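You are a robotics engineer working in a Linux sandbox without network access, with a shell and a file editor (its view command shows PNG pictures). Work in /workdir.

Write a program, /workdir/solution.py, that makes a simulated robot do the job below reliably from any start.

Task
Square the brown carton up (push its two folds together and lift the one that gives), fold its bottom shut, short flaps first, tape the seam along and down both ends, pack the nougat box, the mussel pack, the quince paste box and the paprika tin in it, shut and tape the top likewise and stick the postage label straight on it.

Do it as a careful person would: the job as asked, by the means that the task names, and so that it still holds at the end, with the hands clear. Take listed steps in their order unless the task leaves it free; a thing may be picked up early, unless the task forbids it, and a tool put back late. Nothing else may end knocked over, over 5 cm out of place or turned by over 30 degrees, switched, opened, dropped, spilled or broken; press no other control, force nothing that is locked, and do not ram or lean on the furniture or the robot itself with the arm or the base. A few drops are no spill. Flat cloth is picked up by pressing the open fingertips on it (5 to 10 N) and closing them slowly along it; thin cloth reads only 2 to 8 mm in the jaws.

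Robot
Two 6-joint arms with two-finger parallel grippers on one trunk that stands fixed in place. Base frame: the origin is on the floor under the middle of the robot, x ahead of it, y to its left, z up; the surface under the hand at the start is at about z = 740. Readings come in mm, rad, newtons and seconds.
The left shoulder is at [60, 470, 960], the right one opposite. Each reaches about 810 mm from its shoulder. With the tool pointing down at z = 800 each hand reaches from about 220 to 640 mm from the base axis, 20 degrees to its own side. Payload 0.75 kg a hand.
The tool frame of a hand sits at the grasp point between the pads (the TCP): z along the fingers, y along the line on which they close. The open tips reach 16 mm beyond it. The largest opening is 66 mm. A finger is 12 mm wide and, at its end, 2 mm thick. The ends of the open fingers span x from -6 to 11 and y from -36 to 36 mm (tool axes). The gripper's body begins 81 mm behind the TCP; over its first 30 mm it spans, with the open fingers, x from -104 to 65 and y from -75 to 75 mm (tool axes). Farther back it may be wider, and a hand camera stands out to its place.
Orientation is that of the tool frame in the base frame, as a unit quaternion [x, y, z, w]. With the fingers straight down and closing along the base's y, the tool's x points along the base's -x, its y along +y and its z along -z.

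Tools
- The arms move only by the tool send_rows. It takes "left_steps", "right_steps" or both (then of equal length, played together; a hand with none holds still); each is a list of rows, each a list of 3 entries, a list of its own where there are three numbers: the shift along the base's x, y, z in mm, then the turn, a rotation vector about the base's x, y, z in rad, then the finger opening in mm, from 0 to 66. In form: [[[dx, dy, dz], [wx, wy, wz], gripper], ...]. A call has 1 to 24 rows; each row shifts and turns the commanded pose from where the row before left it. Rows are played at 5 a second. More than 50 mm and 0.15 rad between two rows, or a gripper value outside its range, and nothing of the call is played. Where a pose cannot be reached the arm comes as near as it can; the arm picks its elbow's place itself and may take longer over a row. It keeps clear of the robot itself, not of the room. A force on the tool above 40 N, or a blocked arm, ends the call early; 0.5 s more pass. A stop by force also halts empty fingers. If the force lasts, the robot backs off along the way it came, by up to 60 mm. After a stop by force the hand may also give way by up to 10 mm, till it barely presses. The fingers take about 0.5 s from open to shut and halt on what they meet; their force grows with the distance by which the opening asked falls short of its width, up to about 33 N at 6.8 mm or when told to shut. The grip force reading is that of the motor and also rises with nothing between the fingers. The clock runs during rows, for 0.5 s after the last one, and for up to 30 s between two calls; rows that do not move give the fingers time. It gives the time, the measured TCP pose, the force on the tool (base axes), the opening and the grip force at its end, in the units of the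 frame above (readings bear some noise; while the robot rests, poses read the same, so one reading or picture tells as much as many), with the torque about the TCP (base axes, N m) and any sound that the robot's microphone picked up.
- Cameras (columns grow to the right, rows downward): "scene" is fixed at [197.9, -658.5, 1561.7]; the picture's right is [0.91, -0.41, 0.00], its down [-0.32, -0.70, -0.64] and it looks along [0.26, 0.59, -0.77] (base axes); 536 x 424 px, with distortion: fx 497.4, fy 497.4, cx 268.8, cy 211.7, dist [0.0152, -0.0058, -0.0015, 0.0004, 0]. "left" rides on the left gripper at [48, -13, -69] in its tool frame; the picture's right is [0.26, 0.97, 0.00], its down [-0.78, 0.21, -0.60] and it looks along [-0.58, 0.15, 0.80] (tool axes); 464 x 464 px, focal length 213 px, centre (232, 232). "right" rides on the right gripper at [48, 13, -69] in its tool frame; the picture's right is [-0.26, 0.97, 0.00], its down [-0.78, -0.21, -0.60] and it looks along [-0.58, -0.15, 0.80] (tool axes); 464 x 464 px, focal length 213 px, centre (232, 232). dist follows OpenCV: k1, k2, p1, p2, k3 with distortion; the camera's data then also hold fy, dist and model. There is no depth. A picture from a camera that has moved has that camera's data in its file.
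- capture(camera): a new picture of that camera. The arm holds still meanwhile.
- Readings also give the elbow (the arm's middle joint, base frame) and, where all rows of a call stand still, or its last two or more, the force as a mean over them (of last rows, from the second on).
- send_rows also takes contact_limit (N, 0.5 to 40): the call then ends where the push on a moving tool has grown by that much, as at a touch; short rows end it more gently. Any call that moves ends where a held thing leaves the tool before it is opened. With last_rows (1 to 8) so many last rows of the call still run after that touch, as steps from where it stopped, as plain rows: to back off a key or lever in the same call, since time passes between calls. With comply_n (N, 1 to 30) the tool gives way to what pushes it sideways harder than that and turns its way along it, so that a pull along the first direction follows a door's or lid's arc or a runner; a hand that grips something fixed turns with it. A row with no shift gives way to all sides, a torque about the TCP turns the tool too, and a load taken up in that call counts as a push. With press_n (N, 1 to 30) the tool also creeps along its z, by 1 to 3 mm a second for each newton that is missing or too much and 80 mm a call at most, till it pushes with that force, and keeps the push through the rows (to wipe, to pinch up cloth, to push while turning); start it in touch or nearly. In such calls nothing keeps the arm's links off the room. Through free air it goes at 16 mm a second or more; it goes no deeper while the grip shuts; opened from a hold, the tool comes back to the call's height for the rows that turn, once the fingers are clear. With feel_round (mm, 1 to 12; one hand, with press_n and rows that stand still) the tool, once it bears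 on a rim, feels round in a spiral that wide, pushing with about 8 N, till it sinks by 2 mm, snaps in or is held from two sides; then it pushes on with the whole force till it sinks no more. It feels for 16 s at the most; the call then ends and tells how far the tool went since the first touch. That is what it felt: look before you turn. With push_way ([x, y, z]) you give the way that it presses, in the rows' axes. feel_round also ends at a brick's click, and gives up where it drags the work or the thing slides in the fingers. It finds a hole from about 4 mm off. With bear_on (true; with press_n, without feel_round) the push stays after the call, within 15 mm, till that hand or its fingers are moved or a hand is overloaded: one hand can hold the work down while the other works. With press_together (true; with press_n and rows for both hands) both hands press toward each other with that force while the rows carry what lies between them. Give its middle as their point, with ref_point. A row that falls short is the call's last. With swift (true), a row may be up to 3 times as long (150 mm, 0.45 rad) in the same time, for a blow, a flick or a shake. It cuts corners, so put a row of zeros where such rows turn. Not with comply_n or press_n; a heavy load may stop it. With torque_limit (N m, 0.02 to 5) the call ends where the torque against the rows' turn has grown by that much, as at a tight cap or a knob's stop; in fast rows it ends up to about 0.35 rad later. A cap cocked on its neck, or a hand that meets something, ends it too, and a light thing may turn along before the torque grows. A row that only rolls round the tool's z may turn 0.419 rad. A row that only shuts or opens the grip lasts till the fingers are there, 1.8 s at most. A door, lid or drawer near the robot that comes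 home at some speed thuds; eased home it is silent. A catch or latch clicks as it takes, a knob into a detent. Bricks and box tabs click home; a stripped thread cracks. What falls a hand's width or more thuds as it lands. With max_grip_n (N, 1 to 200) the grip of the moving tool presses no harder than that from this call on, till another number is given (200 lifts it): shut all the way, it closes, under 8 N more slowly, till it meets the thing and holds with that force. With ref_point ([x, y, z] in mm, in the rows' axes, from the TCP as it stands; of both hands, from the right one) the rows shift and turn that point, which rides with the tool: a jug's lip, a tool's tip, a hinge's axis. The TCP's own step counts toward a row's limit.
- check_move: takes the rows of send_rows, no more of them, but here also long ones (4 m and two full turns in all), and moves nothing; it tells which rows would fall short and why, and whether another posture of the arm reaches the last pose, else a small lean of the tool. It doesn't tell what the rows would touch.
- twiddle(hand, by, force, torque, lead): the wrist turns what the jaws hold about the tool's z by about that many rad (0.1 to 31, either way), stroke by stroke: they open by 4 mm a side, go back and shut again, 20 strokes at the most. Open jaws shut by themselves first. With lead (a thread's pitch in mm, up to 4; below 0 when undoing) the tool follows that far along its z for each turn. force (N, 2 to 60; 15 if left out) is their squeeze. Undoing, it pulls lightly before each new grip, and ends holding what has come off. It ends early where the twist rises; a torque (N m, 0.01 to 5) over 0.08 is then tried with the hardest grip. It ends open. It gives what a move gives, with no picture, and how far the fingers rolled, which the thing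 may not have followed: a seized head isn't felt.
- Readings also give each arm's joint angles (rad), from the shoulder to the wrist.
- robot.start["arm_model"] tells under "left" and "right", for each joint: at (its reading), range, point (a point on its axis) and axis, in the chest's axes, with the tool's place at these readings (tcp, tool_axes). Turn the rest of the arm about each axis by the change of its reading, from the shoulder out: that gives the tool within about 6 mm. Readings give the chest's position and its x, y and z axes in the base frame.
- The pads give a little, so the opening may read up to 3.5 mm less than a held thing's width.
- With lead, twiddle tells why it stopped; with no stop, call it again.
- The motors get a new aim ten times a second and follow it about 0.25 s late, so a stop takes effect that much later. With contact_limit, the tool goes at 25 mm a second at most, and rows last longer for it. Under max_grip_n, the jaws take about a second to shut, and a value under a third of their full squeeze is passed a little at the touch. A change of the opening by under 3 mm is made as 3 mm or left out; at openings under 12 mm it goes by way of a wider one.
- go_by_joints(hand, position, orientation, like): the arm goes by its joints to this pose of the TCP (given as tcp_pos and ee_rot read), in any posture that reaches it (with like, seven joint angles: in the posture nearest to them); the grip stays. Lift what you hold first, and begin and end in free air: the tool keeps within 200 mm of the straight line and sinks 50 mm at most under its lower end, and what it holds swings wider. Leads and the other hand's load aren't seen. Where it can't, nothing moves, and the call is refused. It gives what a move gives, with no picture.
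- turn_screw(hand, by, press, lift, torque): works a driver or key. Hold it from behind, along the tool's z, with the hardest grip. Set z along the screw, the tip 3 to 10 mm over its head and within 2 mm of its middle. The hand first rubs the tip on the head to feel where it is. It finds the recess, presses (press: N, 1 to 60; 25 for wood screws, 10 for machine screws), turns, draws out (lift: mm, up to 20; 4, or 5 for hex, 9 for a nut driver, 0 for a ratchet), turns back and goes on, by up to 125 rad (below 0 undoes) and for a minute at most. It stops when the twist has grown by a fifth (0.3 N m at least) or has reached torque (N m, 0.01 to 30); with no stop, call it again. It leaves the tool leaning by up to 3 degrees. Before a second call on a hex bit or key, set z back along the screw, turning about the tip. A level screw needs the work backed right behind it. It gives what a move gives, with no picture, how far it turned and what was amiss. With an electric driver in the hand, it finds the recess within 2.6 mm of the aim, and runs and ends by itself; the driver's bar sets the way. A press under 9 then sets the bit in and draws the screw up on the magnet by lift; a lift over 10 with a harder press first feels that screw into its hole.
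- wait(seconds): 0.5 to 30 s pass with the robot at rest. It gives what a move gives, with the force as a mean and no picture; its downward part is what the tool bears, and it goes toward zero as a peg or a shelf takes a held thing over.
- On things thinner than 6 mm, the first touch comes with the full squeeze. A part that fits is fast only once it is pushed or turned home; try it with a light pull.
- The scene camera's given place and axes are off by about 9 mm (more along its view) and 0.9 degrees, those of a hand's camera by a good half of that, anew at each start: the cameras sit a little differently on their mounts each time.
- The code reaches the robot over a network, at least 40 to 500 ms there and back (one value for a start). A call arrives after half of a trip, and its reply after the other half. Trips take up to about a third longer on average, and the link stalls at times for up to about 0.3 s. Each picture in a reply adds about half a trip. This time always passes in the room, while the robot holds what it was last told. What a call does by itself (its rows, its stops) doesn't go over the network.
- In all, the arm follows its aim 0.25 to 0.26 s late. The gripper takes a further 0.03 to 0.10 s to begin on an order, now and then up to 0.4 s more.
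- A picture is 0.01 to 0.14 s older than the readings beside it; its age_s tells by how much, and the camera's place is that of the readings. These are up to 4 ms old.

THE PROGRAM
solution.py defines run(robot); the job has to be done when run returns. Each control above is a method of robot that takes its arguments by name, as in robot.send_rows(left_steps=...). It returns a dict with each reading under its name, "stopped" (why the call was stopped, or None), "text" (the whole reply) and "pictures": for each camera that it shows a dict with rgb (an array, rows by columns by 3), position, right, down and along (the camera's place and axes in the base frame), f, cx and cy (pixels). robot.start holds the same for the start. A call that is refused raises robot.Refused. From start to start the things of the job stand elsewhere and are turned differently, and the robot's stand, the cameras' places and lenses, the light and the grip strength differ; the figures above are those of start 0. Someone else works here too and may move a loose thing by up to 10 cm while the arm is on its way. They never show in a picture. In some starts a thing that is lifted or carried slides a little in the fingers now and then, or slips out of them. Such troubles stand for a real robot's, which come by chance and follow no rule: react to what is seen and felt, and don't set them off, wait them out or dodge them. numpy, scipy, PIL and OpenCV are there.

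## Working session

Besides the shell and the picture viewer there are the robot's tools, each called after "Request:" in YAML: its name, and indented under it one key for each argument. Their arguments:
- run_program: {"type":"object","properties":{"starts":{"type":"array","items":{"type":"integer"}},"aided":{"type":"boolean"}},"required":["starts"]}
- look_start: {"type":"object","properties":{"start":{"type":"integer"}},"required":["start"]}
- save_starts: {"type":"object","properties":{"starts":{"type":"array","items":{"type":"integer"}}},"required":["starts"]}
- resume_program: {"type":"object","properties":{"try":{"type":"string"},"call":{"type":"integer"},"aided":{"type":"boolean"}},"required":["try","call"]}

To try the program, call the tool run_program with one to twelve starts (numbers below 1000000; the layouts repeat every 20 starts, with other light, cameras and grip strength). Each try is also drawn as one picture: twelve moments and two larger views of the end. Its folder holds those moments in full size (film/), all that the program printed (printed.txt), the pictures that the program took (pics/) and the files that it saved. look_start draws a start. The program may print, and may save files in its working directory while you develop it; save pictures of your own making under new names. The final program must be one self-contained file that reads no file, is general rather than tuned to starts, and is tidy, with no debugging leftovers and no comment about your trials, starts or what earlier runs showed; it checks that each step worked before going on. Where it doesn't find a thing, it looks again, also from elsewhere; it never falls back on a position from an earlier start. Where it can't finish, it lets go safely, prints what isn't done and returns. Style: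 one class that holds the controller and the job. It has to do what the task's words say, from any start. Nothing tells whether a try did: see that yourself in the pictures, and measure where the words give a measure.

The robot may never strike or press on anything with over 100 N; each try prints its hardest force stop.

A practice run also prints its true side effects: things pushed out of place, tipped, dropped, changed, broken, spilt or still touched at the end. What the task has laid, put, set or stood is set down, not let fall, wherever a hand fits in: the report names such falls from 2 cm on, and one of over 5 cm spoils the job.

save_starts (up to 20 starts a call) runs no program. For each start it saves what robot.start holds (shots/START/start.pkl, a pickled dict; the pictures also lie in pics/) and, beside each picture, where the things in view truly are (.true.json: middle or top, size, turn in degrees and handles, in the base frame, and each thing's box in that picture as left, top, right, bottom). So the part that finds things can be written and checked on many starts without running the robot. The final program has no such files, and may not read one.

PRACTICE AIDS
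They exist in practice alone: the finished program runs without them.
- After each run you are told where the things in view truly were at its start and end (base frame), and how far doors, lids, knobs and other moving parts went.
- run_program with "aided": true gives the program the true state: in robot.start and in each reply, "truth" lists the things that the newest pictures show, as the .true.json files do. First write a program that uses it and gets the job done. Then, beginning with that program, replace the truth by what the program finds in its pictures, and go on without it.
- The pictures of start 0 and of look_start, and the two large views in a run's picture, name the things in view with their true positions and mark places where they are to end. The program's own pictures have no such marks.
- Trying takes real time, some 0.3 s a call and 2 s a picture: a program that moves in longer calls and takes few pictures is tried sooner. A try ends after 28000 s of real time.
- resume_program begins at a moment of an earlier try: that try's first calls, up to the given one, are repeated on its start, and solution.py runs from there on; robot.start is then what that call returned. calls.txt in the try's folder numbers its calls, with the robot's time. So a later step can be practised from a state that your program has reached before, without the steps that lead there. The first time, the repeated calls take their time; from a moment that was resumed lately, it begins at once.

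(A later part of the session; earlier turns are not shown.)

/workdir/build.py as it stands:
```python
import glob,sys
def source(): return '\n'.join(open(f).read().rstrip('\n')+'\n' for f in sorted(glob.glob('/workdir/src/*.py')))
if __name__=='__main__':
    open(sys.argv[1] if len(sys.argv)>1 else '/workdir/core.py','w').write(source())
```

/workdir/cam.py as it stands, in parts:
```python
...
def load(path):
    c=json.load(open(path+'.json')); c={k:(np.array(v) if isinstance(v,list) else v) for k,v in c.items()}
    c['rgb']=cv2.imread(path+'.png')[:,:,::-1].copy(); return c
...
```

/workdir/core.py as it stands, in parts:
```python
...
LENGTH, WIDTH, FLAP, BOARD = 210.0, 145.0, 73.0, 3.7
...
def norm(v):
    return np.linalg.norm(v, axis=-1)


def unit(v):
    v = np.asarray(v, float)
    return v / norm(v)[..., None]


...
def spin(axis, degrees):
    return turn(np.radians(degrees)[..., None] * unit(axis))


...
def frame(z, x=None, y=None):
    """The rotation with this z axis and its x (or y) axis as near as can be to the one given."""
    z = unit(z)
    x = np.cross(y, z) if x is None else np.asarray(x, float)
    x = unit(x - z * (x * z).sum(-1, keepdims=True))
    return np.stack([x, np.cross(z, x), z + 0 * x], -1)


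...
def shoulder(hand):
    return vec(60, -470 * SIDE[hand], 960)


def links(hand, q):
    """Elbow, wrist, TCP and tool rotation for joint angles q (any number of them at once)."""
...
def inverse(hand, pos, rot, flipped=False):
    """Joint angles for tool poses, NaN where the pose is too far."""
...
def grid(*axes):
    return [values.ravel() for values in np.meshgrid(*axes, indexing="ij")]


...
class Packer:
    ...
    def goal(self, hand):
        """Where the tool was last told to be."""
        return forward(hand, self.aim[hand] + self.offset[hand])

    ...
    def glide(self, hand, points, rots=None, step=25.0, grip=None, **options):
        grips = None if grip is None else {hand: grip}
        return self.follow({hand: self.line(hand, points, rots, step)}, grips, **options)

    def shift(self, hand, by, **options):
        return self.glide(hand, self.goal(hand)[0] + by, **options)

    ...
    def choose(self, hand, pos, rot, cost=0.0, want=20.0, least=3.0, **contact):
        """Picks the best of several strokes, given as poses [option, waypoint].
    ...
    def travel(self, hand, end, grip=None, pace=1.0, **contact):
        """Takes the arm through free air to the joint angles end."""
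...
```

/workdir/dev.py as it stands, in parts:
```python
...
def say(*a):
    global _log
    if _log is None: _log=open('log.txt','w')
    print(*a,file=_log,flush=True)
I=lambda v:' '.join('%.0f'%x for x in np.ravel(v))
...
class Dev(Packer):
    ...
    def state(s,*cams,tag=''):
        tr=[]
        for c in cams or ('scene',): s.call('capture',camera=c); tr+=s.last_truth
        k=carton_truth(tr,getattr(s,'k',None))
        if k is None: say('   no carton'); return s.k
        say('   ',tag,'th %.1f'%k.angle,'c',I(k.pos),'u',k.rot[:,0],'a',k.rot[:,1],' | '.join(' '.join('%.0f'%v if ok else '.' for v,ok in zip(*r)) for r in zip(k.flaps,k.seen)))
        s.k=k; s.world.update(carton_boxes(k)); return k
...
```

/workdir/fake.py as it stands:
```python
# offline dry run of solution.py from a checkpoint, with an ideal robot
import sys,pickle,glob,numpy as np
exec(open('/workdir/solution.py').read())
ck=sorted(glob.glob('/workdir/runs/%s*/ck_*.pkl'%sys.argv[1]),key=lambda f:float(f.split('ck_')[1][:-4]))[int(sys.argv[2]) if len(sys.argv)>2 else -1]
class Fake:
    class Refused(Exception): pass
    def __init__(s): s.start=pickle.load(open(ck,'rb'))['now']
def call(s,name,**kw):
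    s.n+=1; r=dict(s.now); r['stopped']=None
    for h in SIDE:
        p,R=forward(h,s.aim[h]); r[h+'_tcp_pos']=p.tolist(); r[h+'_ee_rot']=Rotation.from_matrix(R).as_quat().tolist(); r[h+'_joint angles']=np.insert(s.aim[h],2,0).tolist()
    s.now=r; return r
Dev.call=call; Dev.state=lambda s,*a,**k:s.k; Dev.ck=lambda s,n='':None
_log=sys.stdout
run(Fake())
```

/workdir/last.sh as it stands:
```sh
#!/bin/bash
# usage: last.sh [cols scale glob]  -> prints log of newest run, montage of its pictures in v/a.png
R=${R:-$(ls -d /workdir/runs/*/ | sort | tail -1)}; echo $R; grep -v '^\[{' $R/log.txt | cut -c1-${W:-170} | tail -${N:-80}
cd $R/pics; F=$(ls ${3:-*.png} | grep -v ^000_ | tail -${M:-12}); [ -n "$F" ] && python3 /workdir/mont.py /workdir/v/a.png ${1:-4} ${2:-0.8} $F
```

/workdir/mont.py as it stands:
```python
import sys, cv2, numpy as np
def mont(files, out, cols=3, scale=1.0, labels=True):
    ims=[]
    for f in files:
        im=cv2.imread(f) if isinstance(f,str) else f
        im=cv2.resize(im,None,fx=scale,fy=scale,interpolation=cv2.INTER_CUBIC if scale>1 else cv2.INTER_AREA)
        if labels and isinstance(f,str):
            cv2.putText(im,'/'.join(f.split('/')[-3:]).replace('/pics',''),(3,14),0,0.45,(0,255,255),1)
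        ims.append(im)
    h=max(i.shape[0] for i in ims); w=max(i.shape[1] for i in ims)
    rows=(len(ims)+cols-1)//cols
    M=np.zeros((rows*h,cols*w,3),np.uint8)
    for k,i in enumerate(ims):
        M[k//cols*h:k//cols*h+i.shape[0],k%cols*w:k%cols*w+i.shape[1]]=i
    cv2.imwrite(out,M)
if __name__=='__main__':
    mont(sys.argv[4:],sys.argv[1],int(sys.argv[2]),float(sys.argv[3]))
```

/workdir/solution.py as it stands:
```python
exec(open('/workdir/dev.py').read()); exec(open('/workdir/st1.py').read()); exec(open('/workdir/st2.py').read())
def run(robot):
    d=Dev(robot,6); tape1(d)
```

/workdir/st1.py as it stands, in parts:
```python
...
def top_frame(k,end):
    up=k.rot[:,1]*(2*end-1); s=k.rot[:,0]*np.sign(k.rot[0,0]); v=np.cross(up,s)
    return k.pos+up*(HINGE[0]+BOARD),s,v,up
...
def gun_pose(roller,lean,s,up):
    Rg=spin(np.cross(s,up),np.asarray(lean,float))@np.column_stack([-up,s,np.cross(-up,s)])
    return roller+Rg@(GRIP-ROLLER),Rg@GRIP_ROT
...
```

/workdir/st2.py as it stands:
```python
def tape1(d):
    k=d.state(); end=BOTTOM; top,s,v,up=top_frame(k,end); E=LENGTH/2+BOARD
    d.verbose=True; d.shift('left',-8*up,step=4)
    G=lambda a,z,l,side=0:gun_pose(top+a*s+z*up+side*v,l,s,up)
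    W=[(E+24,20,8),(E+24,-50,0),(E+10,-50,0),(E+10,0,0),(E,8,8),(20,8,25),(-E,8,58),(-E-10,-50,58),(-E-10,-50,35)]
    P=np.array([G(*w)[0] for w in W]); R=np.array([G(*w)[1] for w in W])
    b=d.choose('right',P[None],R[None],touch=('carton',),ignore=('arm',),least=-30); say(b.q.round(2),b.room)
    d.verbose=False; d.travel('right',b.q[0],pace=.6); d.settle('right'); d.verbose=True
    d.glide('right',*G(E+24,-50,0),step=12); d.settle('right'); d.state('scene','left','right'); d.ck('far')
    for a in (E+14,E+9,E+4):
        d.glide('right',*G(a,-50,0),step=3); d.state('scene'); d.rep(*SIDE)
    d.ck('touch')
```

```bash
cd /workdir && cat > /tmp/t.py <<'EOF'
exec(open('/workdir/dev.py').read()); exec(open('/workdir/st1.py').read()); exec(open('/workdir/st2.py').read())
ck=sorted(glob.glob('/workdir/runs/057*/ck_*.pkl'))[-1]; D=pickle.load(open(ck,'rb')); k=D['k']
top,s,v,up=top_frame(k,0); E=LENGTH/2+BOARD; print(top,s)
G=lambda a,z,l,side=0:gun_pose(top+a*s+z*up+side*v,l,s,up)
for w in [(E+24,20,8),(E+24,-50,0),(E+10,-50,0),(E+10,0,0),(E,8,8),(20,8,25),(-40,8,45),(-E,8,58),(-E-10,-50,58),(-E-10,-50,35)]:
    p,R=G(*w); q=inverse('right',p,R); el,wr,_,_=links('right',q); print(w,I(p),q,norm(wr-shoulder('right')).round())
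print(D['now']['right_joint angles'])
EOF
python3 /tmp/t.py
```

```text
[ 373.56 -154.51  913.46] [ 1.   -0.07 -0.  ]
(132.7, 20, 8) 512 -155 1129 [ 0.39  0.36  1.05  0.66  1.28 -1.21] 552.0
(132.7, -50, 0) 539 -157 1057 [ 0.35  0.51  1.04  0.74  1.29 -1.25] 553.0
(118.7, -50, 0) 525 -156 1057 [ 0.36  0.46  1.13  0.74  1.26 -1.26] 542.0
(118.7, 0, 0) 525 -156 1107 [ 0.36  0.48  0.93  0.71  1.39 -1.14] 566.0
(108.7, 8, 8) 488 -154 1117 [ 0.42  0.27  1.23  0.67  1.2  -1.24] 528.0
(20, 8, 25) 342 -143 1111 [ 0.73 -0.24  1.9   0.45  0.69 -1.18] 399.0
(-40, 8, 45) 221 -134 1081 [ 1.32 -0.47  2.29 -0.9   0.49  0.11] 304.0
(-108.7, 8, 58) 119 -127 1052 [ 1.89 -0.35  2.39 -1.4   0.99  0.74] 278.0
(-118.7, -50, 58) 109 -126 994 [ 1.93 -0.2   2.49 -1.54  1.    1.04] 251.0
(-118.7, -50, 35) 172 -131 1041 [ 1.47 -0.45  2.36 -0.89  0.52  0.34] 284.0
[-0.14, -0.099, 0.0, 2.58, 2.3, 0.188, 0.709]
```

```bash
cd /workdir && sed -i 's/(20,8,25),(-E,8,58)/(20,8,25),(-40,8,45),(-E,8,58)/' st2.py && python3 fake.py 057 -1
```

```text
loaded /workdir/runs/057_start6/ck_251.70.pkl
[203]  l 331 -158 909 e 0 0 0 F -0 1 7 gap 0.0
   no optionTraceback (most recent call last):
  File "/workdir/fake.py", line 15, in <module>
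    run(Fake())
    ~~~^^^^^^^^
  File "<string>", line 3, in run
  File "<string>", line 7, in tape1
AttributeError: 'NoneType' object has no attribute 'q'
```

```bash
cd /workdir && sed -i 's/(20,8,25),(-40,8,45)/(20,8,25),(-10,8,35),(-40,8,45)/' st2.py && python3 fake.py 057 -1
```

```text
loaded /workdir/runs/057_start6/ck_251.70.pkl
[203]  l 331 -158 909 e 0 0 0 F -0 1 7 gap 0.0
[[ 0.39  0.36  1.05  0.66  1.28 -1.21]
 [ 0.35  0.51  1.04  0.74  1.29 -1.25]
 [ 0.36  0.46  1.13  0.74  1.26 -1.26]
 [ 0.36  0.48  0.93  0.71  1.39 -1.14]
 [ 0.42  0.27  1.23  0.67  1.2  -1.24]
 [ 0.73 -0.24  1.9   0.45  0.69 -1.18]
 [ 0.99 -0.4   2.12 -0.02  0.47 -0.76]
 [ 1.32 -0.47  2.29 -0.9   0.49  0.11]
 [ 1.89 -0.35  2.39 -1.4   0.99  0.74]
 [ 1.93 -0.2   2.49 -1.54  1.    1.04]
 [ 1.47 -0.45  2.36 -0.89  0.52  0.34]] 53.58943439206462
[207]  r 539 -157 1057 e 0 0 0 F 4 -2 -6 gap 21.7
[208]  r 529 -157 1057 e 0 0 -0 F 4 -2 -6 gap 21.7
[208]  l 331 -158 909 e 0 0 0 F -0 1 7 gap 0.0 | r 529 -157 1057 e 0 0 -0 F 4 -2 -6 gap 21.7
[209]  r 524 -156 1057 e 0 0 0 F 4 -2 -6 gap 21.7
[209]  l 331 -158 909 e 0 0 0 F -0 1 7 gap 0.0 | r 524 -156 1057 e 0 0 0 F 4 -2 -6 gap 21.7
[210]  r 519 -156 1057 e 0 0 0 F 4 -2 -6 gap 21.7
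[210]  l 331 -158 909 e 0 0 0 F -0 1 7 gap 0.0 | r 519 -156 1057 e 0 0 0 F 4 -2 -6 gap 21.7
```

Request:
resume_program:
  try: "runs/057_start6"
  call: 202
  aided: true

```text
start 6: the program ran to its end; ended at 280 s after 22 calls; force stops 0; side effects: carton back bottom is still touched; pc gun is still touched; carton front bottom is still touched; picture: runs/058_start6/film.png
truly, at the start (base frame, mm): brown carton middle [431.0, -128.0, 742.0], turned -90.0 degrees; nougat box middle [572.0, 200.0, 759.0], turned 87.0 degrees; brown carton inside top [388.0, -128.0, 816.0], turned -90.0 degrees; mussel pack middle [486.0, 193.0, 762.0], turned 82.0 degrees; quince paste box middle [398.0, 326.0, 766.0], turned 81.0 degrees; paprika tin middle [518.0, 315.0, 781.0], turned 91.0 degrees; postage label middle [372.0, 203.0, 823.0], turned 85.0 degrees; label feeder middle [346.0, 206.0, 785.0], turned 85.0 degrees; brown carton left bottom flap middle [349.0, -95.0, 748.0], turned to 0.0 degrees (shut 90.0, open 0.0); brown carton front bottom flap middle [345.0, -128.0, 742.0], turned to 0.0 degrees (shut 90.0, open 0.0); brown carton left wall middle [431.0, -95.0, 748.0], turned to 2.0 degrees (shut 90.0, open 0.0); parcel board middle [451.0, 246.0, 744.0], turned 85.0 degrees; brown carton left top flap middle [512.0, -95.0, 748.0], turned to 0.0 degrees (shut 90.0, open 0.0); brown carton back bottom flap middle [346.0, -273.0, 751.0], turned to 0.0 degrees (shut 90.0, open 0.0); brown carton front top flap middle [516.0, -128.0, 742.0], turned to 0.0 degrees (shut 90.0, open 0.0); brown carton back wall middle [431.0, -273.0, 751.0], turned to 178.0 degrees (shut 90.0, open 0.0)
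truly, at the end (base frame, mm): brown carton middle [376.0, -81.0, 861.0], turned 176.0 degrees; nougat box middle [572.0, 200.0, 759.0], turned 87.0 degrees; brown carton inside top [370.0, -155.0, 904.0], turned 176.0 degrees; mussel pack middle [486.0, 193.0, 762.0], turned 82.0 degrees; quince paste box middle [398.0, 326.0, 766.0], turned 81.0 degrees; paprika tin middle [518.0, 315.0, 781.0], turned 91.0 degrees; postage label middle [372.0, 203.0, 823.0], turned 85.0 degrees; brown carton right bottom flap middle [304.0, -149.0, 906.0], turned to 90.0 degrees (shut 90.0, open 0.0); brown carton back bottom flap middle [374.0, -193.0, 909.0], turned to 90.3 degrees (shut 90.0, open 0.0); brown carton front bottom flap middle [373.0, -118.0, 912.0], turned to 87.1 degrees (shut 90.0, open 0.0); red tape gun middle [540.0, -168.0, 1007.0], turned 70.0 degrees; brown carton right wall middle [267.0, -148.0, 861.0], turned to 92.4 degrees (shut 90.0, open 0.0); brown carton back wall middle [371.0, -230.0, 861.0], turned to 87.6 degrees (shut 90.0, open 0.0); brown carton left bottom flap middle [443.0, -162.0, 906.0], turned to 90.0 degrees (shut 90.0, open 0.0); brown carton right top flap middle [266.0, -147.0, 780.0], turned to -1.2 degrees (shut 90.0, open 0.0); brown carton left wall middle [480.0, -163.0, 861.0], turned to 92.4 degrees (shut 90.0, open 0.0)
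truly, parts that move: brown carton left bottom flap turns from 90 (shut) to 0 (open) degrees: 0 at the start, 0 to 90.5 on the way, 90 at the end; brown carton front bottom flap turns from 90 (shut) to 0 (open) degrees: 0 at the start, -1.3 to 87.1 on the way, 87.1 at the end; brown carton left wall turns from 90 (shut) to 0 (open) degrees: 2 at the start, 2 to 92.5 on the way, 92.4 at the end; brown carton left top flap turns from 90 (shut) to 0 (open) degrees: 0 at the start, -1.3 to 0 on the way, -1.3 at the end; brown carton back bottom flap turns from 90 (shut) to 0 (open) degrees: 0 at the start, -1.9 to 90.3 on the way, 90.3 at the end; brown carton front top flap turns from 90 (shut) to 0 (open) degrees: 0 at the start, 0 to 1.9 on the way, 1.9 at the end; brown carton back wall turns from 90 (shut) to 0 (open) degrees: 178 at the start, 87.5 to 178 on the way, 87.6 at the end; brown carton right bottom flap turns from 90 (shut) to 0 (open) degrees: 85.8 at the start, 85.8 to 90 on the way, 90 at the end
CK far 217
CK touch 224
```

```bash
cd /workdir && ./last.sh 3 1.0
```

```text
/workdir/runs/058_start6/
loaded /workdir/runs/057_start6/ck_251.70.pkl
     th 92.4 c 373 -155 861 u [-1.    0.07  0.  ] a [-0. -0. -1.] 86 90 88 90 | . -1 . .
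[204]  l 331 -160 922 e -0 -1 14 F 2 -2 9 gap 0.0
[[ 0.39  0.36  1.05  0.66  1.28 -1.21]
 [ 0.35  0.51  1.04  0.74  1.29 -1.25]
 [ 0.36  0.46  1.13  0.74  1.26 -1.26]
 [ 0.36  0.47  0.93  0.71  1.39 -1.14]
 [ 0.42  0.26  1.23  0.67  1.2  -1.24]
 [ 0.73 -0.24  1.9   0.45  0.69 -1.18]
 [ 0.99 -0.4   2.12 -0.02  0.47 -0.75]
 [ 1.32 -0.47  2.29 -0.9   0.49  0.12]
 [ 1.89 -0.34  2.39 -1.4   0.99  0.74]
 [ 1.93 -0.2   2.48 -1.54  1.    1.04]
 [ 1.47 -0.45  2.36 -0.9   0.52  0.35]] 53.61561281420529
[210]  r 539 -160 1054 e 0 -2 -3 F -18 -6 -8 gap 21.7
[211]  r 541 -158 1055 e 2 -0 -2 F 16 6 -0 gap 21.7
[212]  r 540 -157 1055 e 1 2 -2 F 16 5 -2 gap 21.7
[213]  r 540 -159 1054 e 1 -1 -3 F 20 7 0 gap 21.7
     th 92.4 c 373 -155 861 u [-1.    0.08  0.  ] a [-0.  0. -1.] 87 90 90 90 | . -1 . .
CK far call 217 t 275.4
[218]  r 531 -156 1053 e 1 1 -3 F 20 7 0 gap 21.7
     th 92.4 c 373 -155 861 u [-1.    0.08  0.  ] a [-0.  0. -1.] 87 90 90 90 | . -1 . .
[219]  l 331 -160 920 e -0 -2 11 F -1 4 10 gap 0.0 | r 531 -156 1053 e 1 1 -3 F 20 7 0 gap 21.7
[220]  r 526 -158 1054 e 2 -1 -3 F 18 6 -2 gap 21.7
     th 92.4 c 373 -155 861 u [-1.    0.08  0.  ] a [-0.  0. -1.] 87 90 90 90 | . -1 . .
[221]  l 331 -160 920 e -0 -2 11 F -2 3 8 gap 0.0 | r 526 -158 1054 e 2 -1 -3 F 18 6 -2 gap 21.7
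[222]  r 524 -159 1054 e 5 -2 -2 F 21 7 -2 gap 21.7
     th 92.4 c 373 -155 861 u [-1.    0.07  0.  ] a [-0. -0. -1.] 87 90 90 90 | . -1 . .
[223]  l 331 -160 920 e -0 -2 11 F -0 3 8 gap 0.0 | r 524 -159 1054 e 5 -2 -2 F 21 7 -2 gap 21.7
CK touch call 224 t 280.2
```

View /workdir/v/a.png

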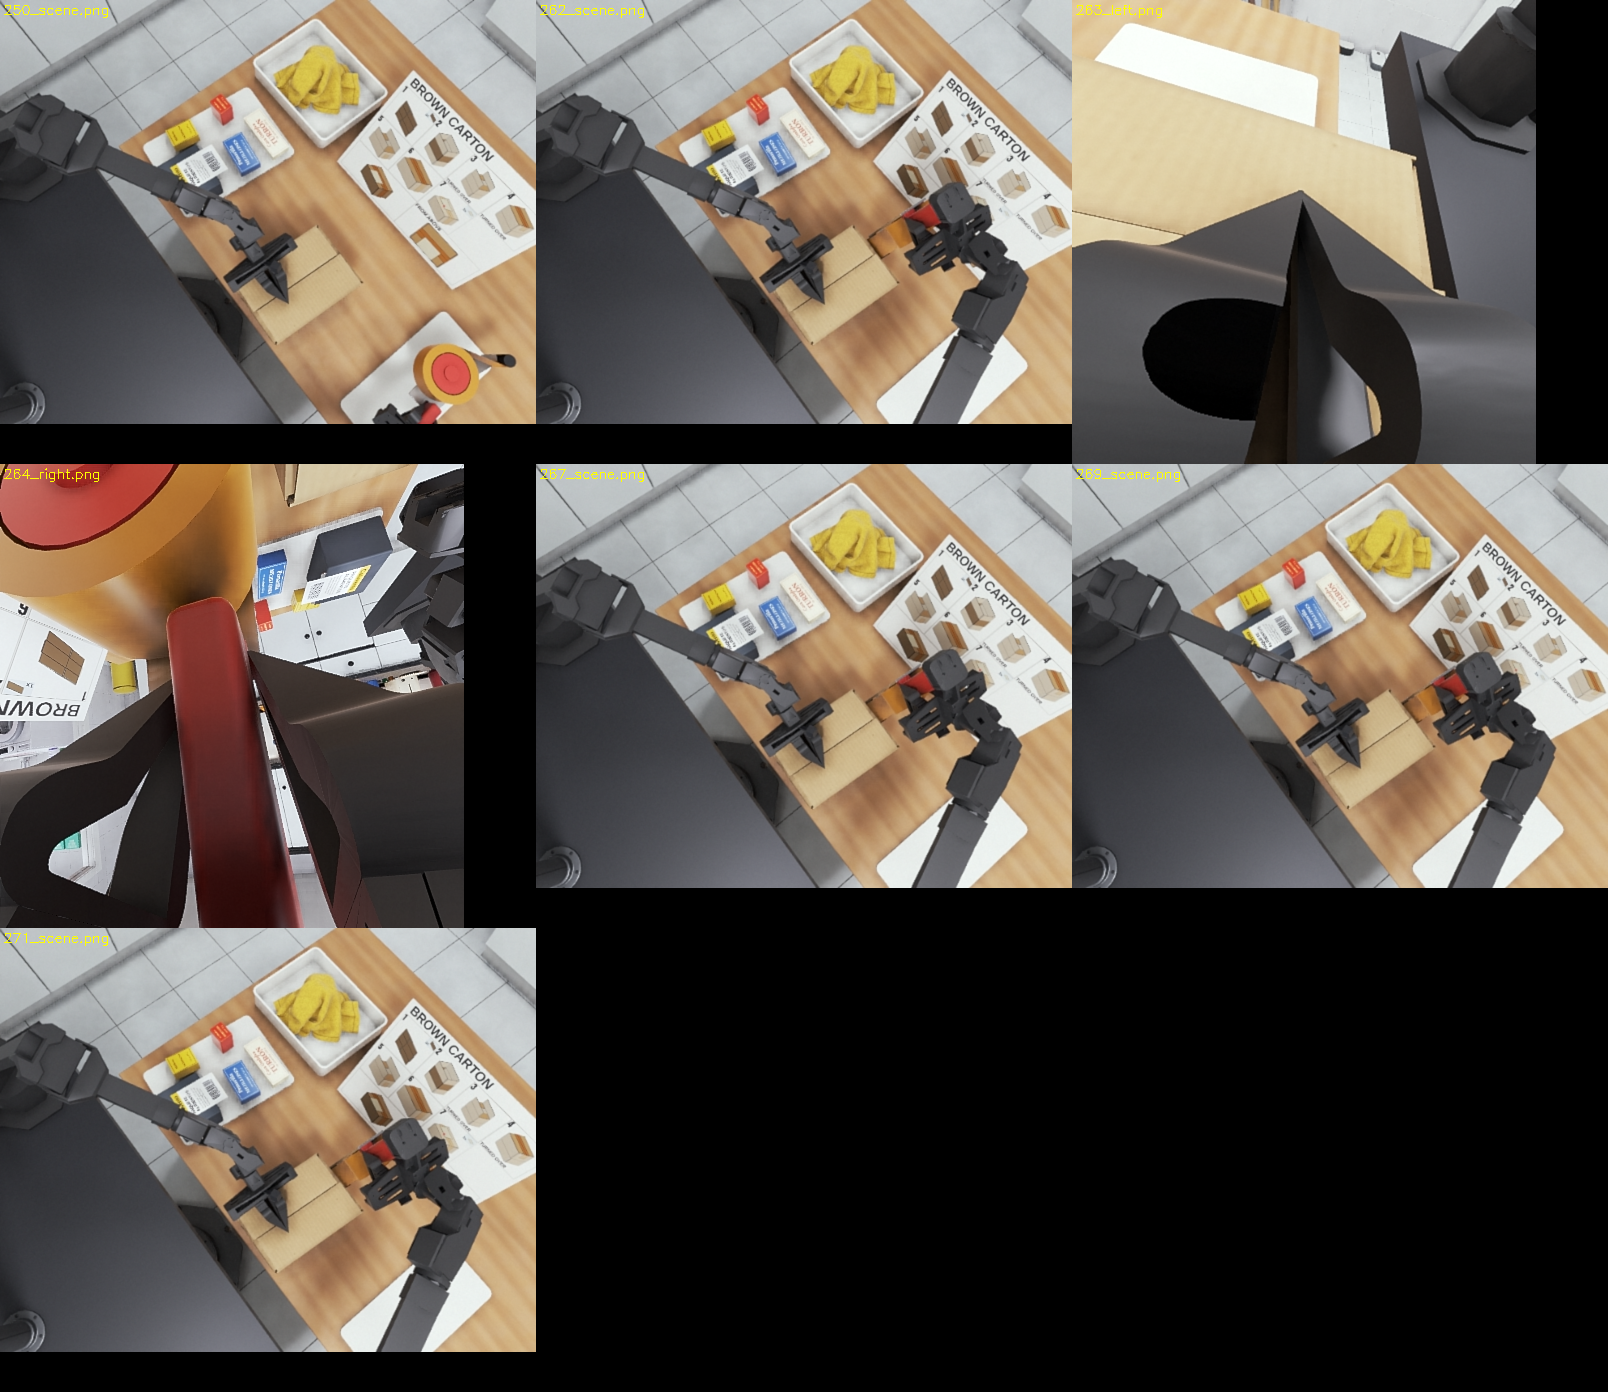

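```bash
cd /workdir && cat >> st2.py <<'EOF'
def tape2(d):
    k=d.state(); end=BOTTOM; top,s,v,up=top_frame(k,end); E=LENGTH/2+BOARD
    G=lambda a,z,l,side=0:gun_pose(top+a*s+z*up+side*v,l,s,up)
    def go(*W,step=8):
        d.glide('right',np.array([G(*w)[0] for w in W]),np.array([G(*w)[1] for w in W]),step=step); d.state(); t=[x for x in d.last_truth if 'tape' in x['name']]; say('    ',[(x['name'],x.get('centre'),x.get('yaw')) for x in t])
    go((E+5,-20,0),(E+5,0,0)); go((E+4,4,3),(E,5,6),(E-20,4,8)); go((30,4,15)); d.ck('half')
    pl,Rl=d.goal('left'); d.glide('left',[pl+22*up,pl+22*up+70*v,pl+70*v],step=12); d.state()
    go((-10,4,28),(-40,4,42)); go((-E+10,4,58)); d.ck('top')
    go((-E,5,58),(-E-4,4,58),(-E-5,0,58),(-E-5,-20,58)); go((-E-5,-50,58)); d.ck('down')
EOF
sed -i 's/tape1(d)/tape2(d)/' solution.py; python3 fake.py 058 -1 | tail -20
cat > crop.py <<'EOF'
import sys,glob,cv2,numpy as np
# crop.py out cols scale x0 y0 x1 y1 files...
out,cols,sc=sys.argv[1],int(sys.argv[2]),float(sys.argv[3]); x0,y0,x1,y1=map(int,sys.argv[4:8]); ims=[]
for f in sys.argv[8:]:
    im=cv2.resize(cv2.imread(f)[y0:y1,x0:x1],None,fx=sc,fy=sc,interpolation=cv2.INTER_CUBIC); cv2.putText(im,f.split('/')[-1][:5],(2,12),0,.45,(0,255,255)); ims.append(im)
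while len(ims)%cols: ims.append(ims[0]*0)
cv2.imwrite(out,np.vstack([np.hstack(ims[i:i+cols]) for i in range(0,len(ims),cols)]))
EOF
```

```text
loaded /workdir/runs/058_start6/ck_280.20.pkl
[225]  r 520 -157 1107 e 0 0 0 F 19 5 -2 gap 21.7
     [('red tape gun', [541.0, -168.0, 1007.0], 71.0)]
[226]  r 468 -153 1113 e 0 0 0 F 19 5 -2 gap 21.7
     [('red tape gun', [541.0, -168.0, 1007.0], 71.0)]
[227]  r 386 -147 1113 e 0 0 0 F 19 5 -2 gap 21.7
     [('red tape gun', [541.0, -168.0, 1007.0], 71.0)]
[228]  l 336 -89 909 e -0 0 -0 F -1 3 8 gap 0.0
[229]  r 230 -135 1083 e -0 0 0 F 19 5 -2 gap 21.7
     [('red tape gun', [541.0, -168.0, 1007.0], 71.0)]
[230]  r 129 -128 1048 e -0 0 0 F 19 5 -2 gap 21.7
     [('red tape gun', [541.0, -168.0, 1007.0], 71.0)]
[231]  r 114 -127 1024 e 0 0 0 F 19 5 -2 gap 21.7
     [('red tape gun', [541.0, -168.0, 1007.0], 71.0)]
[232]  r 114 -127 994 e 0 -0 0 F 19 5 -2 gap 21.7
     [('red tape gun', [541.0, -168.0, 1007.0], 71.0)]
```

Request:
resume_program:
  try: "runs/058_start6"
  call: 224
  aided: true

```text
start 6: the program ran to its end; ended at 306 s after 20 calls; force stops 0; side effects: carton front bottom is still touched; pc gun is still touched; picture: runs/059_start6/film.png
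truly, at the start (base frame, mm): brown carton middle [431.0, -128.0, 742.0], turned -90.0 degrees; nougat box middle [572.0, 200.0, 759.0], turned 87.0 degrees; brown carton inside top [388.0, -128.0, 816.0], turned -90.0 degrees; mussel pack middle [486.0, 193.0, 762.0], turned 82.0 degrees; quince paste box middle [398.0, 326.0, 766.0], turned 81.0 degrees; paprika tin middle [518.0, 315.0, 781.0], turned 91.0 degrees; postage label middle [372.0, 203.0, 823.0], turned 85.0 degrees; label feeder middle [346.0, 206.0, 785.0], turned 85.0 degrees; brown carton left bottom flap middle [349.0, -95.0, 748.0], turned to 0.0 degrees (shut 90.0, open 0.0); brown carton front bottom flap middle [345.0, -128.0, 742.0], turned to 0.0 degrees (shut 90.0, open 0.0); brown carton left wall middle [431.0, -95.0, 748.0], turned to 2.0 degrees (shut 90.0, open 0.0); parcel board middle [451.0, 246.0, 744.0], turned 85.0 degrees; brown carton left top flap middle [512.0, -95.0, 748.0], turned to 0.0 degrees (shut 90.0, open 0.0); brown carton back bottom flap middle [346.0, -273.0, 751.0], turned to 0.0 degrees (shut 90.0, open 0.0); brown carton front top flap middle [516.0, -128.0, 742.0], turned to 0.0 degrees (shut 90.0, open 0.0); brown carton back wall middle [431.0, -273.0, 751.0], turned to 178.0 degrees (shut 90.0, open 0.0)
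truly, at the end (base frame, mm): brown carton middle [376.0, -81.0, 861.0], turned 176.0 degrees; nougat box middle [572.0, 200.0, 759.0], turned 87.0 degrees; brown carton inside top [370.0, -155.0, 904.0], turned 176.0 degrees; mussel pack middle [486.0, 193.0, 762.0], turned 82.0 degrees; quince paste box middle [398.0, 326.0, 766.0], turned 81.0 degrees; paprika tin middle [518.0, 315.0, 781.0], turned 91.0 degrees; postage label middle [372.0, 203.0, 823.0], turned 85.0 degrees; brown carton front bottom flap middle [373.0, -118.0, 910.0], turned to 89.7 degrees (shut 90.0, open 0.0); brown carton right bottom flap middle [304.0, -149.0, 906.0], turned to 90.0 degrees (shut 90.0, open 0.0); red tape gun middle [157.0, -136.0, 979.0], turned -1.0 degrees; brown carton back bottom flap middle [374.0, -193.0, 909.0], turned to 90.3 degrees (shut 90.0, open 0.0); brown carton right wall middle [267.0, -148.0, 861.0], turned to 92.4 degrees (shut 90.0, open 0.0); brown carton left bottom flap middle [443.0, -162.0, 906.0], turned to 90.0 degrees (shut 90.0, open 0.0); brown carton back wall middle [371.0, -230.0, 861.0], turned to 87.6 degrees (shut 90.0, open 0.0); brown carton left wall middle [480.0, -163.0, 861.0], turned to 92.4 degrees (shut 90.0, open 0.0); label feeder middle [346.0, 206.0, 785.0], turned 85.0 degrees
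truly, parts that move: brown carton left bottom flap turns from 90 (shut) to 0 (open) degrees: 0 at the start, 0 to 90 on the way, 90 at the end; brown carton front bottom flap turns from 90 (shut) to 0 (open) degrees: 0 at the start, 0 to 89.7 on the way, 89.7 at the end; brown carton left wall turns from 90 (shut) to 0 (open) degrees: 2 at the start, 2 to 92.4 on the way, 92.4 at the end; brown carton left top flap turns from 90 (shut) to 0 (open) degrees: 0 at the start, -1.3 to 0 on the way, -1.2 at the end; brown carton back bottom flap turns from 90 (shut) to 0 (open) degrees: 0 at the start, 0 to 90.3 on the way, 90.3 at the end; brown carton front top flap turns from 90 (shut) to 0 (open) degrees: 0 at the start, 0 to 0 on the way, 0 at the end; brown carton back wall turns from 90 (shut) to 0 (open) degrees: 178 at the start, 87.6 to 178 on the way, 87.6 at the end; brown carton right bottom flap turns from 90 (shut) to 0 (open) degrees: 89.6 at the start, 89.6 to 90 on the way, 90 at the end
CK half 232
CK top 239
CK down 244
```

```bash
cd /workdir && grep -v red runs/059*/log.txt | cut -c1-130; python3 crop.py v/a.png 4 1.3 150 140 430 400 runs/059*/pics/2*_scene.png
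```

```text
loaded /workdir/runs/058_start6/ck_280.20.pkl
     th 92.4 c 373 -155 861 u [-1.    0.07  0.  ] a [-0. -0. -1.] 87 90 90 90 | . -1 1 .
[226]  r 522 -161 1106 e 1 -4 -1 F -16 -6 -11 gap 21.7
     th 92.4 c 373 -155 861 u [-1.    0.07  0.  ] a [-0. -0. -1.] 87 90 90 90 | . -1 1 .
  ! heard rip
[228]  r 469 -155 1115 e 1 -2 2 F 15 4 5 gap 21.7
     th 92.4 c 374 -155 861 u [-1.    0.07 -0.  ] a [ 0.  0. -1.] 89 90 90 90 | . -1 1 -1
  ! heard rip, rip
[230]  r 387 -149 1113 e 1 -2 -0 F 11 5 4 gap 21.7
     th 92.4 c 374 -155 861 u [-1.    0.07 -0.  ] a [ 0.  0. -1.] 90 90 90 90 | . -1 1 -1
CK half call 232 t 288.8
[233]  l 338 -91 921 e 2 -2 13 F 3 -2 11 gap 0.0
     th 92.4 c 374 -155 861 u [-1.    0.07 -0.  ] a [ 0. -0. -1.] 90 90 90 90 | . -1 1 -1
  ! heard rip, rip, rip
[235]  r 230 -137 1081 e 1 -2 -2 F 5 8 1 gap 21.7
     th 92.4 c 373 -155 861 u [-1.    0.07 -0.  ] a [ 0. -0. -1.] 90 90 90 90 | . . 1 -1
  ! heard rip, rip
[237]  r 131 -128 1045 e 1 -0 -3 F 3 0 3 gap 21.7
     th 92.4 c 373 -155 861 u [-1.    0.07  0.  ] a [-0. -0. -1.] 90 90 90 90 | . . 1 .
CK top call 239 t 301.1
[240]  r 113 -128 1018 e -1 -1 -6 F -2 0 2 gap 21.7
     th 92.4 c 373 -155 861 u [-1.    0.07 -0.  ] a [-0. -0. -1.] 90 90 90 90 | . . 1 .
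[242]  r 112 -129 988 e -2 -2 -6 F -1 -0 1 gap 21.7
     th 92.4 c 373 -155 861 u [-1.    0.07 -0.  ] a [-0. -0. -1.] 90 90 90 90 | . . 1 .
CK down call 244 t 305.9
```

View /workdir/v/a.png

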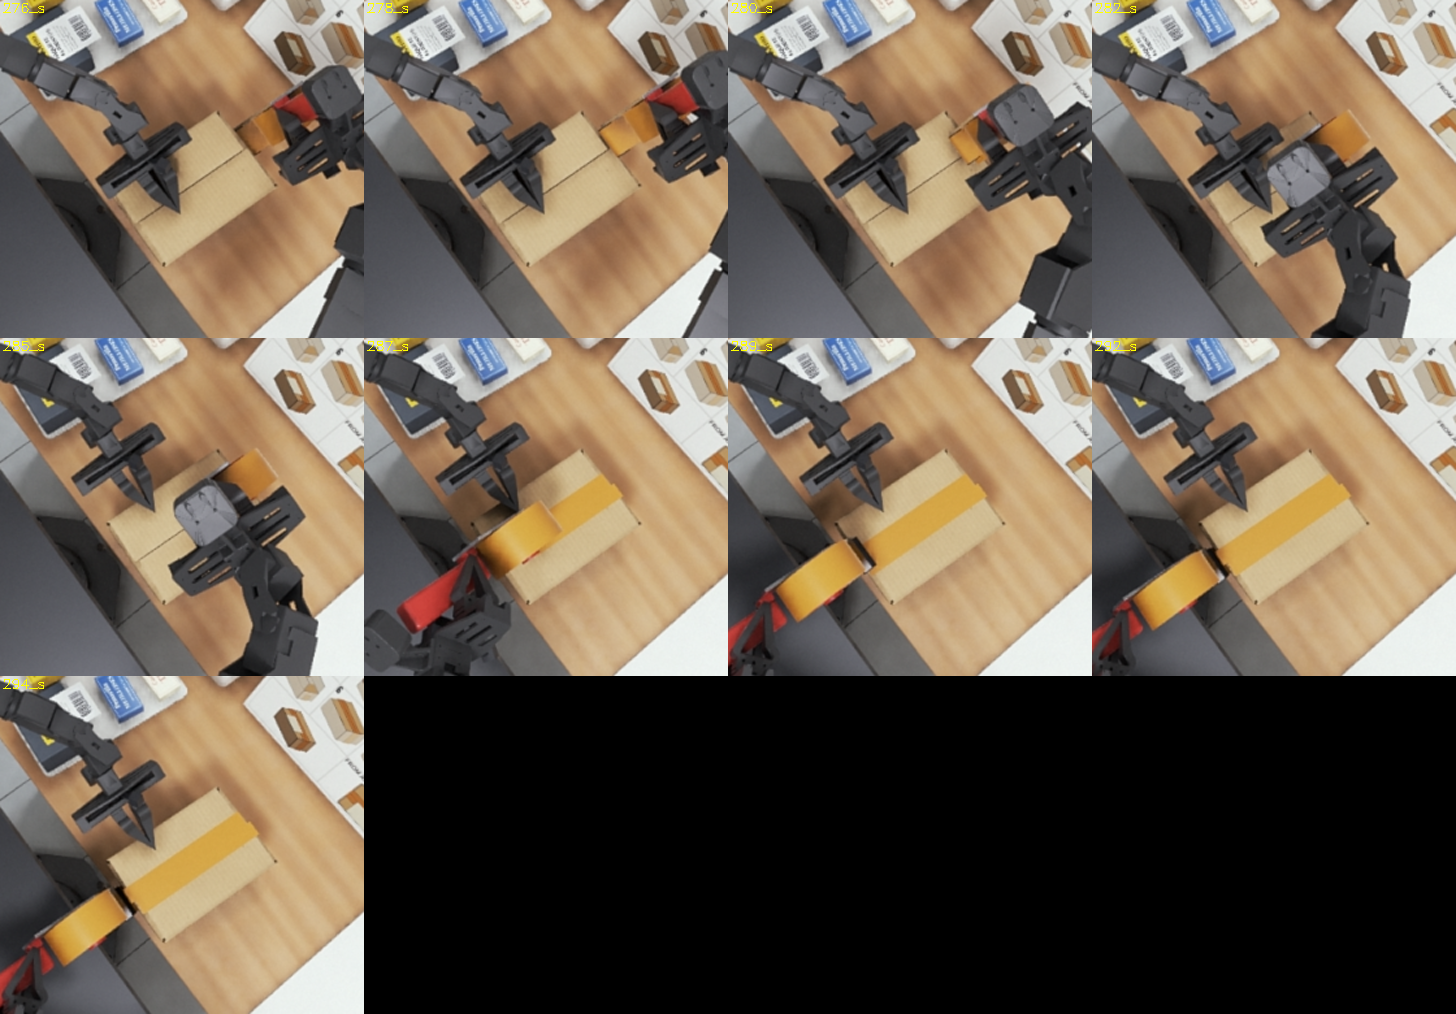

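```bash
cd /workdir && cat >> st2.py <<'EOF'
def cam_mount(h):
    s=SIDE[h]; along=unit(vec(-.58,-.15*s,.80)); right=unit(vec(-.26*s,.97,0)); right=unit(right-along*(right@along))
    return vec(48,13*s,-69),np.column_stack([right,np.cross(along,right),along])
def peek(d,h,target,way,dist=180,grip=66,**c):
    cp,cR=cam_mount(h); ro,up,j=grid(np.arange(0,360,20),[0,15,30],np.arange(5)); ways=unit(unit(way)+.3*np.array([[0,0,0],X,-X,Y,-Y]))[j]
    Rc=frame(ways,x=np.cross(ways,Z+.01*X))@spin(Z,ro)@spin(-X,up); R=Rc@cR.T; P=target-dist*ways-R@cp
    b=d.choose(h,P[:,None],R[:,None],cost=(j>0)*1.+np.abs(up-15)/30,opening=grip,**c); v=d.verbose; d.verbose=False; d.travel(h,b.q[0],grip=grip); d.verbose=v; d.call('capture',camera=h); return b
def tape3(d):
    k=d.state(); end=BOTTOM; top,s,v,up=top_frame(k,end); E=LENGTH/2+BOARD
    G=lambda a,z,l,side=0:gun_pose(top+a*s+z*up+side*v,l,s,up)
    def go(*W,step=8):
        d.glide('right',np.array([G(*w)[0] for w in W]),np.array([G(*w)[1] for w in W]),step=step); d.state('scene','left'); t=[x for x in d.last_truth if 'tape' in x['name']]; say('    ',[(x['name'],x.get('centre'),x.get('yaw')) for x in t])
    d.shift('left',60*up+30*v)
    peek(d,'left',top+E*s-30*up,unit(-s-.8*v-.6*up),150)
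    peek(d,'left',top-(E+5)*s-40*up,unit(.25*s-v-.3*up),150); d.ck('peek')
    for w in ((-E-1,-50,58),(-E+3,-50,58),(-E+1,-50,48),(-E+1,-50,40),(-E+1,-50,32),(-E-20,-50,32)): go(w,step=5)
    d.ck('cut')
EOF
sed -i 's/tape2(d)/tape3(d)/' solution.py; python3 fake.py 059 -1 | grep -v red | tail -20
```

```text
loaded /workdir/runs/059_start6/ck_305.90.pkl
[245]  l 339 -58 968 e 0 0 0 F 1 -2 12 gap 0.0
   no optionTraceback (most recent call last):
  File "/workdir/fake.py", line 15, in <module>
    run(Fake())
    ~~~^^^^^^^^
  File "<string>", line 3, in run
  File "<string>", line 35, in tape3
  File "<string>", line 28, in peek
AttributeError: 'NoneType' object has no attribute 'q'
```

```bash
cd /workdir && sed -i '/peek(d,.left.,top+E\*s-30/d' st2.py; python3 fake.py 059 -1 | grep -v red | tail -20
```

```text
loaded /workdir/runs/059_start6/ck_305.90.pkl
[245]  l 339 -58 968 e 0 0 0 F 1 -2 12 gap 0.0
[249]  r 118 -127 993 e 0 -0 0 F 1 1 1 gap 21.7
[250]  r 122 -127 993 e -0 0 -0 F 1 1 1 gap 21.7
[251]  r 145 -129 1017 e -0 -0 0 F 1 1 1 gap 21.7
[252]  r 168 -131 1032 e 0 -0 0 F 1 1 1 gap 21.7
[253]  r 192 -132 1045 e -0 0 0 F 1 1 1 gap 21.7
[254]  r 171 -131 1045 e -0 0 0 F 1 1 1 gap 21.7
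```

Request:
resume_program:
  try: "runs/059_start6"
  call: 244
  aided: true

```text
start 6: the program ran to its end; ended at 326 s after 25 calls; force stops 0; side effects: pc gun is still touched; picture: runs/060_start6/film.png
truly, at the start (base frame, mm): brown carton middle [431.0, -128.0, 742.0], turned -90.0 degrees; nougat box middle [572.0, 200.0, 759.0], turned 87.0 degrees; brown carton inside top [388.0, -128.0, 816.0], turned -90.0 degrees; mussel pack middle [486.0, 193.0, 762.0], turned 82.0 degrees; quince paste box middle [398.0, 326.0, 766.0], turned 81.0 degrees; paprika tin middle [518.0, 315.0, 781.0], turned 91.0 degrees; postage label middle [372.0, 203.0, 823.0], turned 85.0 degrees; label feeder middle [346.0, 206.0, 785.0], turned 85.0 degrees; brown carton left bottom flap middle [349.0, -95.0, 748.0], turned to 0.0 degrees (shut 90.0, open 0.0); brown carton front bottom flap middle [345.0, -128.0, 742.0], turned to 0.0 degrees (shut 90.0, open 0.0); brown carton left wall middle [431.0, -95.0, 748.0], turned to 2.0 degrees (shut 90.0, open 0.0); parcel board middle [451.0, 246.0, 744.0], turned 85.0 degrees; brown carton left top flap middle [512.0, -95.0, 748.0], turned to 0.0 degrees (shut 90.0, open 0.0); brown carton back bottom flap middle [346.0, -273.0, 751.0], turned to 0.0 degrees (shut 90.0, open 0.0); brown carton front top flap middle [516.0, -128.0, 742.0], turned to 0.0 degrees (shut 90.0, open 0.0); brown carton back wall middle [431.0, -273.0, 751.0], turned to 178.0 degrees (shut 90.0, open 0.0)
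truly, at the end (base frame, mm): brown carton middle [388.0, -81.0, 861.0], turned 175.0 degrees; nougat box middle [572.0, 200.0, 759.0], turned 87.0 degrees; brown carton inside top [382.0, -155.0, 904.0], turned 175.0 degrees; mussel pack middle [486.0, 193.0, 762.0], turned 82.0 degrees; quince paste box middle [398.0, 326.0, 766.0], turned 81.0 degrees; paprika tin middle [518.0, 315.0, 781.0], turned 91.0 degrees; postage label middle [372.0, 203.0, 823.0], turned 85.0 degrees; red tape gun middle [207.0, -140.0, 1009.0], turned 1.0 degrees; brown carton right bottom flap middle [315.0, -148.0, 906.0], turned to 90.0 degrees (shut 90.0, open 0.0); brown carton right wall middle [278.0, -146.0, 861.0], turned to 92.4 degrees (shut 90.0, open 0.0); brown carton front bottom flap middle [385.0, -118.0, 910.0], turned to 89.7 degrees (shut 90.0, open 0.0); brown carton right top flap middle [278.0, -146.0, 780.0], turned to -1.2 degrees (shut 90.0, open 0.0); brown carton back bottom flap middle [384.0, -193.0, 909.0], turned to 90.3 degrees (shut 90.0, open 0.0); brown carton back wall middle [381.0, -230.0, 861.0], turned to 87.6 degrees (shut 90.0, open 0.0); brown carton left bottom flap middle [454.0, -163.0, 906.0], turned to 90.0 degrees (shut 90.0, open 0.0); brown carton left wall middle [491.0, -165.0, 861.0], turned to 92.4 degrees (shut 90.0, open 0.0)
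truly, parts that move: brown carton left bottom flap turns from 90 (shut) to 0 (open) degrees: 0 at the start, 0 to 90 on the way, 90 at the end; brown carton front bottom flap turns from 90 (shut) to 0 (open) degrees: 0 at the start, 0 to 89.7 on the way, 89.7 at the end; brown carton left wall turns from 90 (shut) to 0 (open) degrees: 2 at the start, 2 to 92.4 on the way, 92.4 at the end; brown carton left top flap turns from 90 (shut) to 0 (open) degrees: 0 at the start, 0 to 0 on the way, 0 at the end; brown carton back bottom flap turns from 90 (shut) to 0 (open) degrees: 0 at the start, 0 to 90.3 on the way, 90.3 at the end; brown carton front top flap turns from 90 (shut) to 0 (open) degrees: 0 at the start, 0 to 0 on the way, 0 at the end; brown carton back wall turns from 90 (shut) to 0 (open) degrees: 178 at the start, 87.6 to 178 on the way, 87.6 at the end; brown carton right bottom flap turns from 90 (shut) to 0 (open) degrees: 90 at the start, 90 to 90 on the way, 90 at the end
CK peek 250
CK cut 269
```

```bash
cd /workdir && cat runs/060*/log.txt | cut -c1-110 | grep -v ' th '; python3 crop.py v/a.png 4 .8 0 0 464 400 runs/060*/pics/[23]*_left.png
```

```text
loaded /workdir/runs/059_start6/ck_305.90.pkl
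[246]  l 337 -57 964 e -1 1 -4 F 7 -12 -4 gap 0.0
CK peek call 250 t 314.3
[251]  r 118 -129 986 e -1 -2 -7 F -5 9 -8 gap 21.7
     [('red tape gun', [162.0, -136.0, 979.0], -1.0)]
[254]  r 121 -129 987 e -1 -2 -6 F -6 9 -8 gap 21.7
     [('red tape gun', [167.0, -136.0, 980.0], -1.0)]
[257]  r 144 -131 1011 e -1 -2 -6 F -3 2 -12 gap 21.7
     [('red tape gun', [189.0, -137.0, 996.0], 0.0)]
[260]  r 166 -131 1025 e -1 -1 -7 F -1 2 -10 gap 21.7
     [('red tape gun', [208.0, -139.0, 1004.0], 0.0)]
[263]  r 191 -134 1036 e -1 -1 -9 F -1 2 -9 gap 21.7
     [('red tape gun', [229.0, -142.0, 1008.0], 0.0)]
[266]  r 170 -132 1037 e -1 -1 -8 F 5 10 -3 gap 21.7
     [('red tape gun', [207.0, -140.0, 1009.0], 1.0)]
CK cut call 269 t 325.5
```

View /workdir/v/a.png

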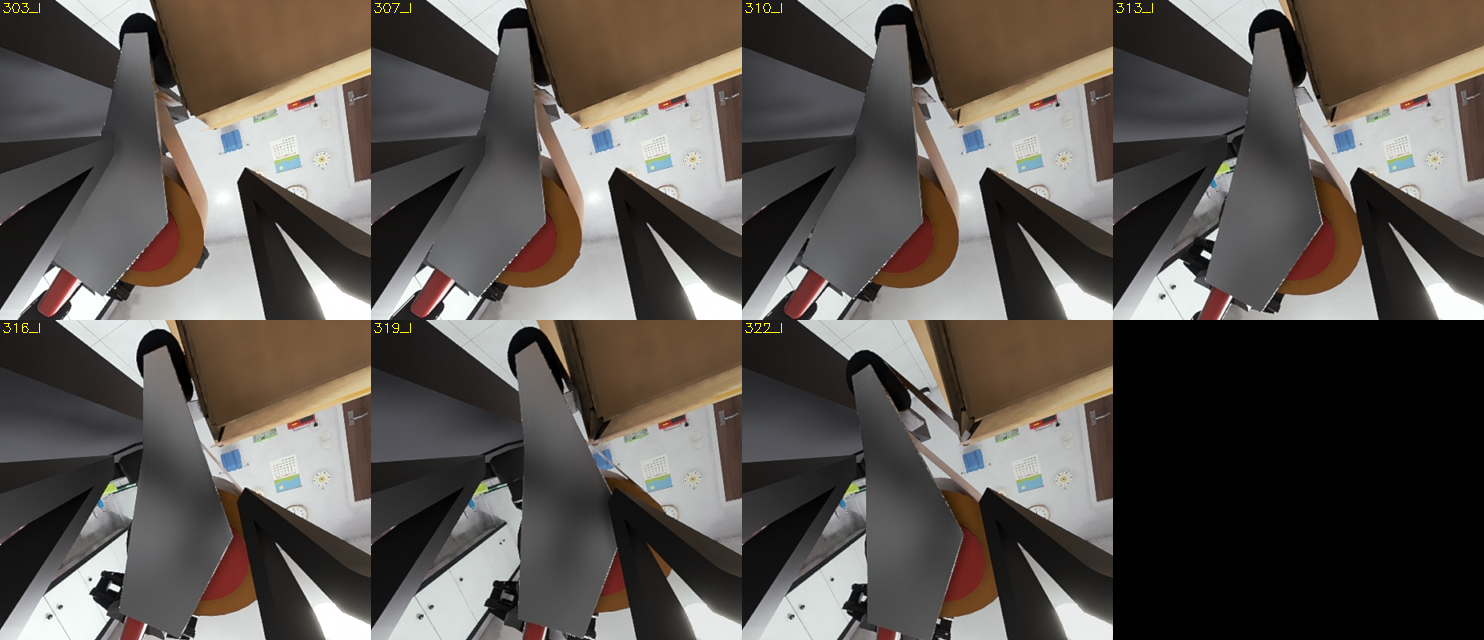

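```bash
cd /workdir && python3 - <<'EOF'
import cv2,numpy as np,glob
ims=[]
for n in (303,313,319,322):
    f=glob.glob(f'runs/060*/pics/{n}_left.png')[0]; im=cv2.imread(f)[0:260,100:330][::-1,::-1]
    im=np.clip((im/255.)**.7*255,0,255).astype(np.uint8)
    ims.append(cv2.resize(im,None,fx=1.7,fy=1.7,interpolation=cv2.INTER_CUBIC))
cv2.imwrite('v/a.png',np.hstack(ims))
EOF
grep ' th ' runs/060*/log.txt | cut -c1-70
```

```text
     th 92.4 c 373 -155 861 u [-1.    0.07 -0.  ] a [-0. -0. -1.] 90 9
     th 92.4 c 374 -155 861 u [-1.    0.08  0.  ] a [-0.  0. -1.] 90 9
     th 92.4 c 378 -156 861 u [-1.    0.08  0.  ] a [-0.  0. -1.] 90 9
     th 92.4 c 380 -156 861 u [-1.    0.08  0.  ] a [-0.  0. -1.] 90 9
     th 92.4 c 381 -156 861 u [-1.    0.08  0.  ] a [-0. -0. -1.] 90 9
     th 92.4 c 384 -155 861 u [-1.    0.09  0.  ] a [-0.  0. -1.] 90 9
     th 92.4 c 384 -155 861 u [-1.    0.09  0.  ] a [-0.  0. -1.] 90 9
```

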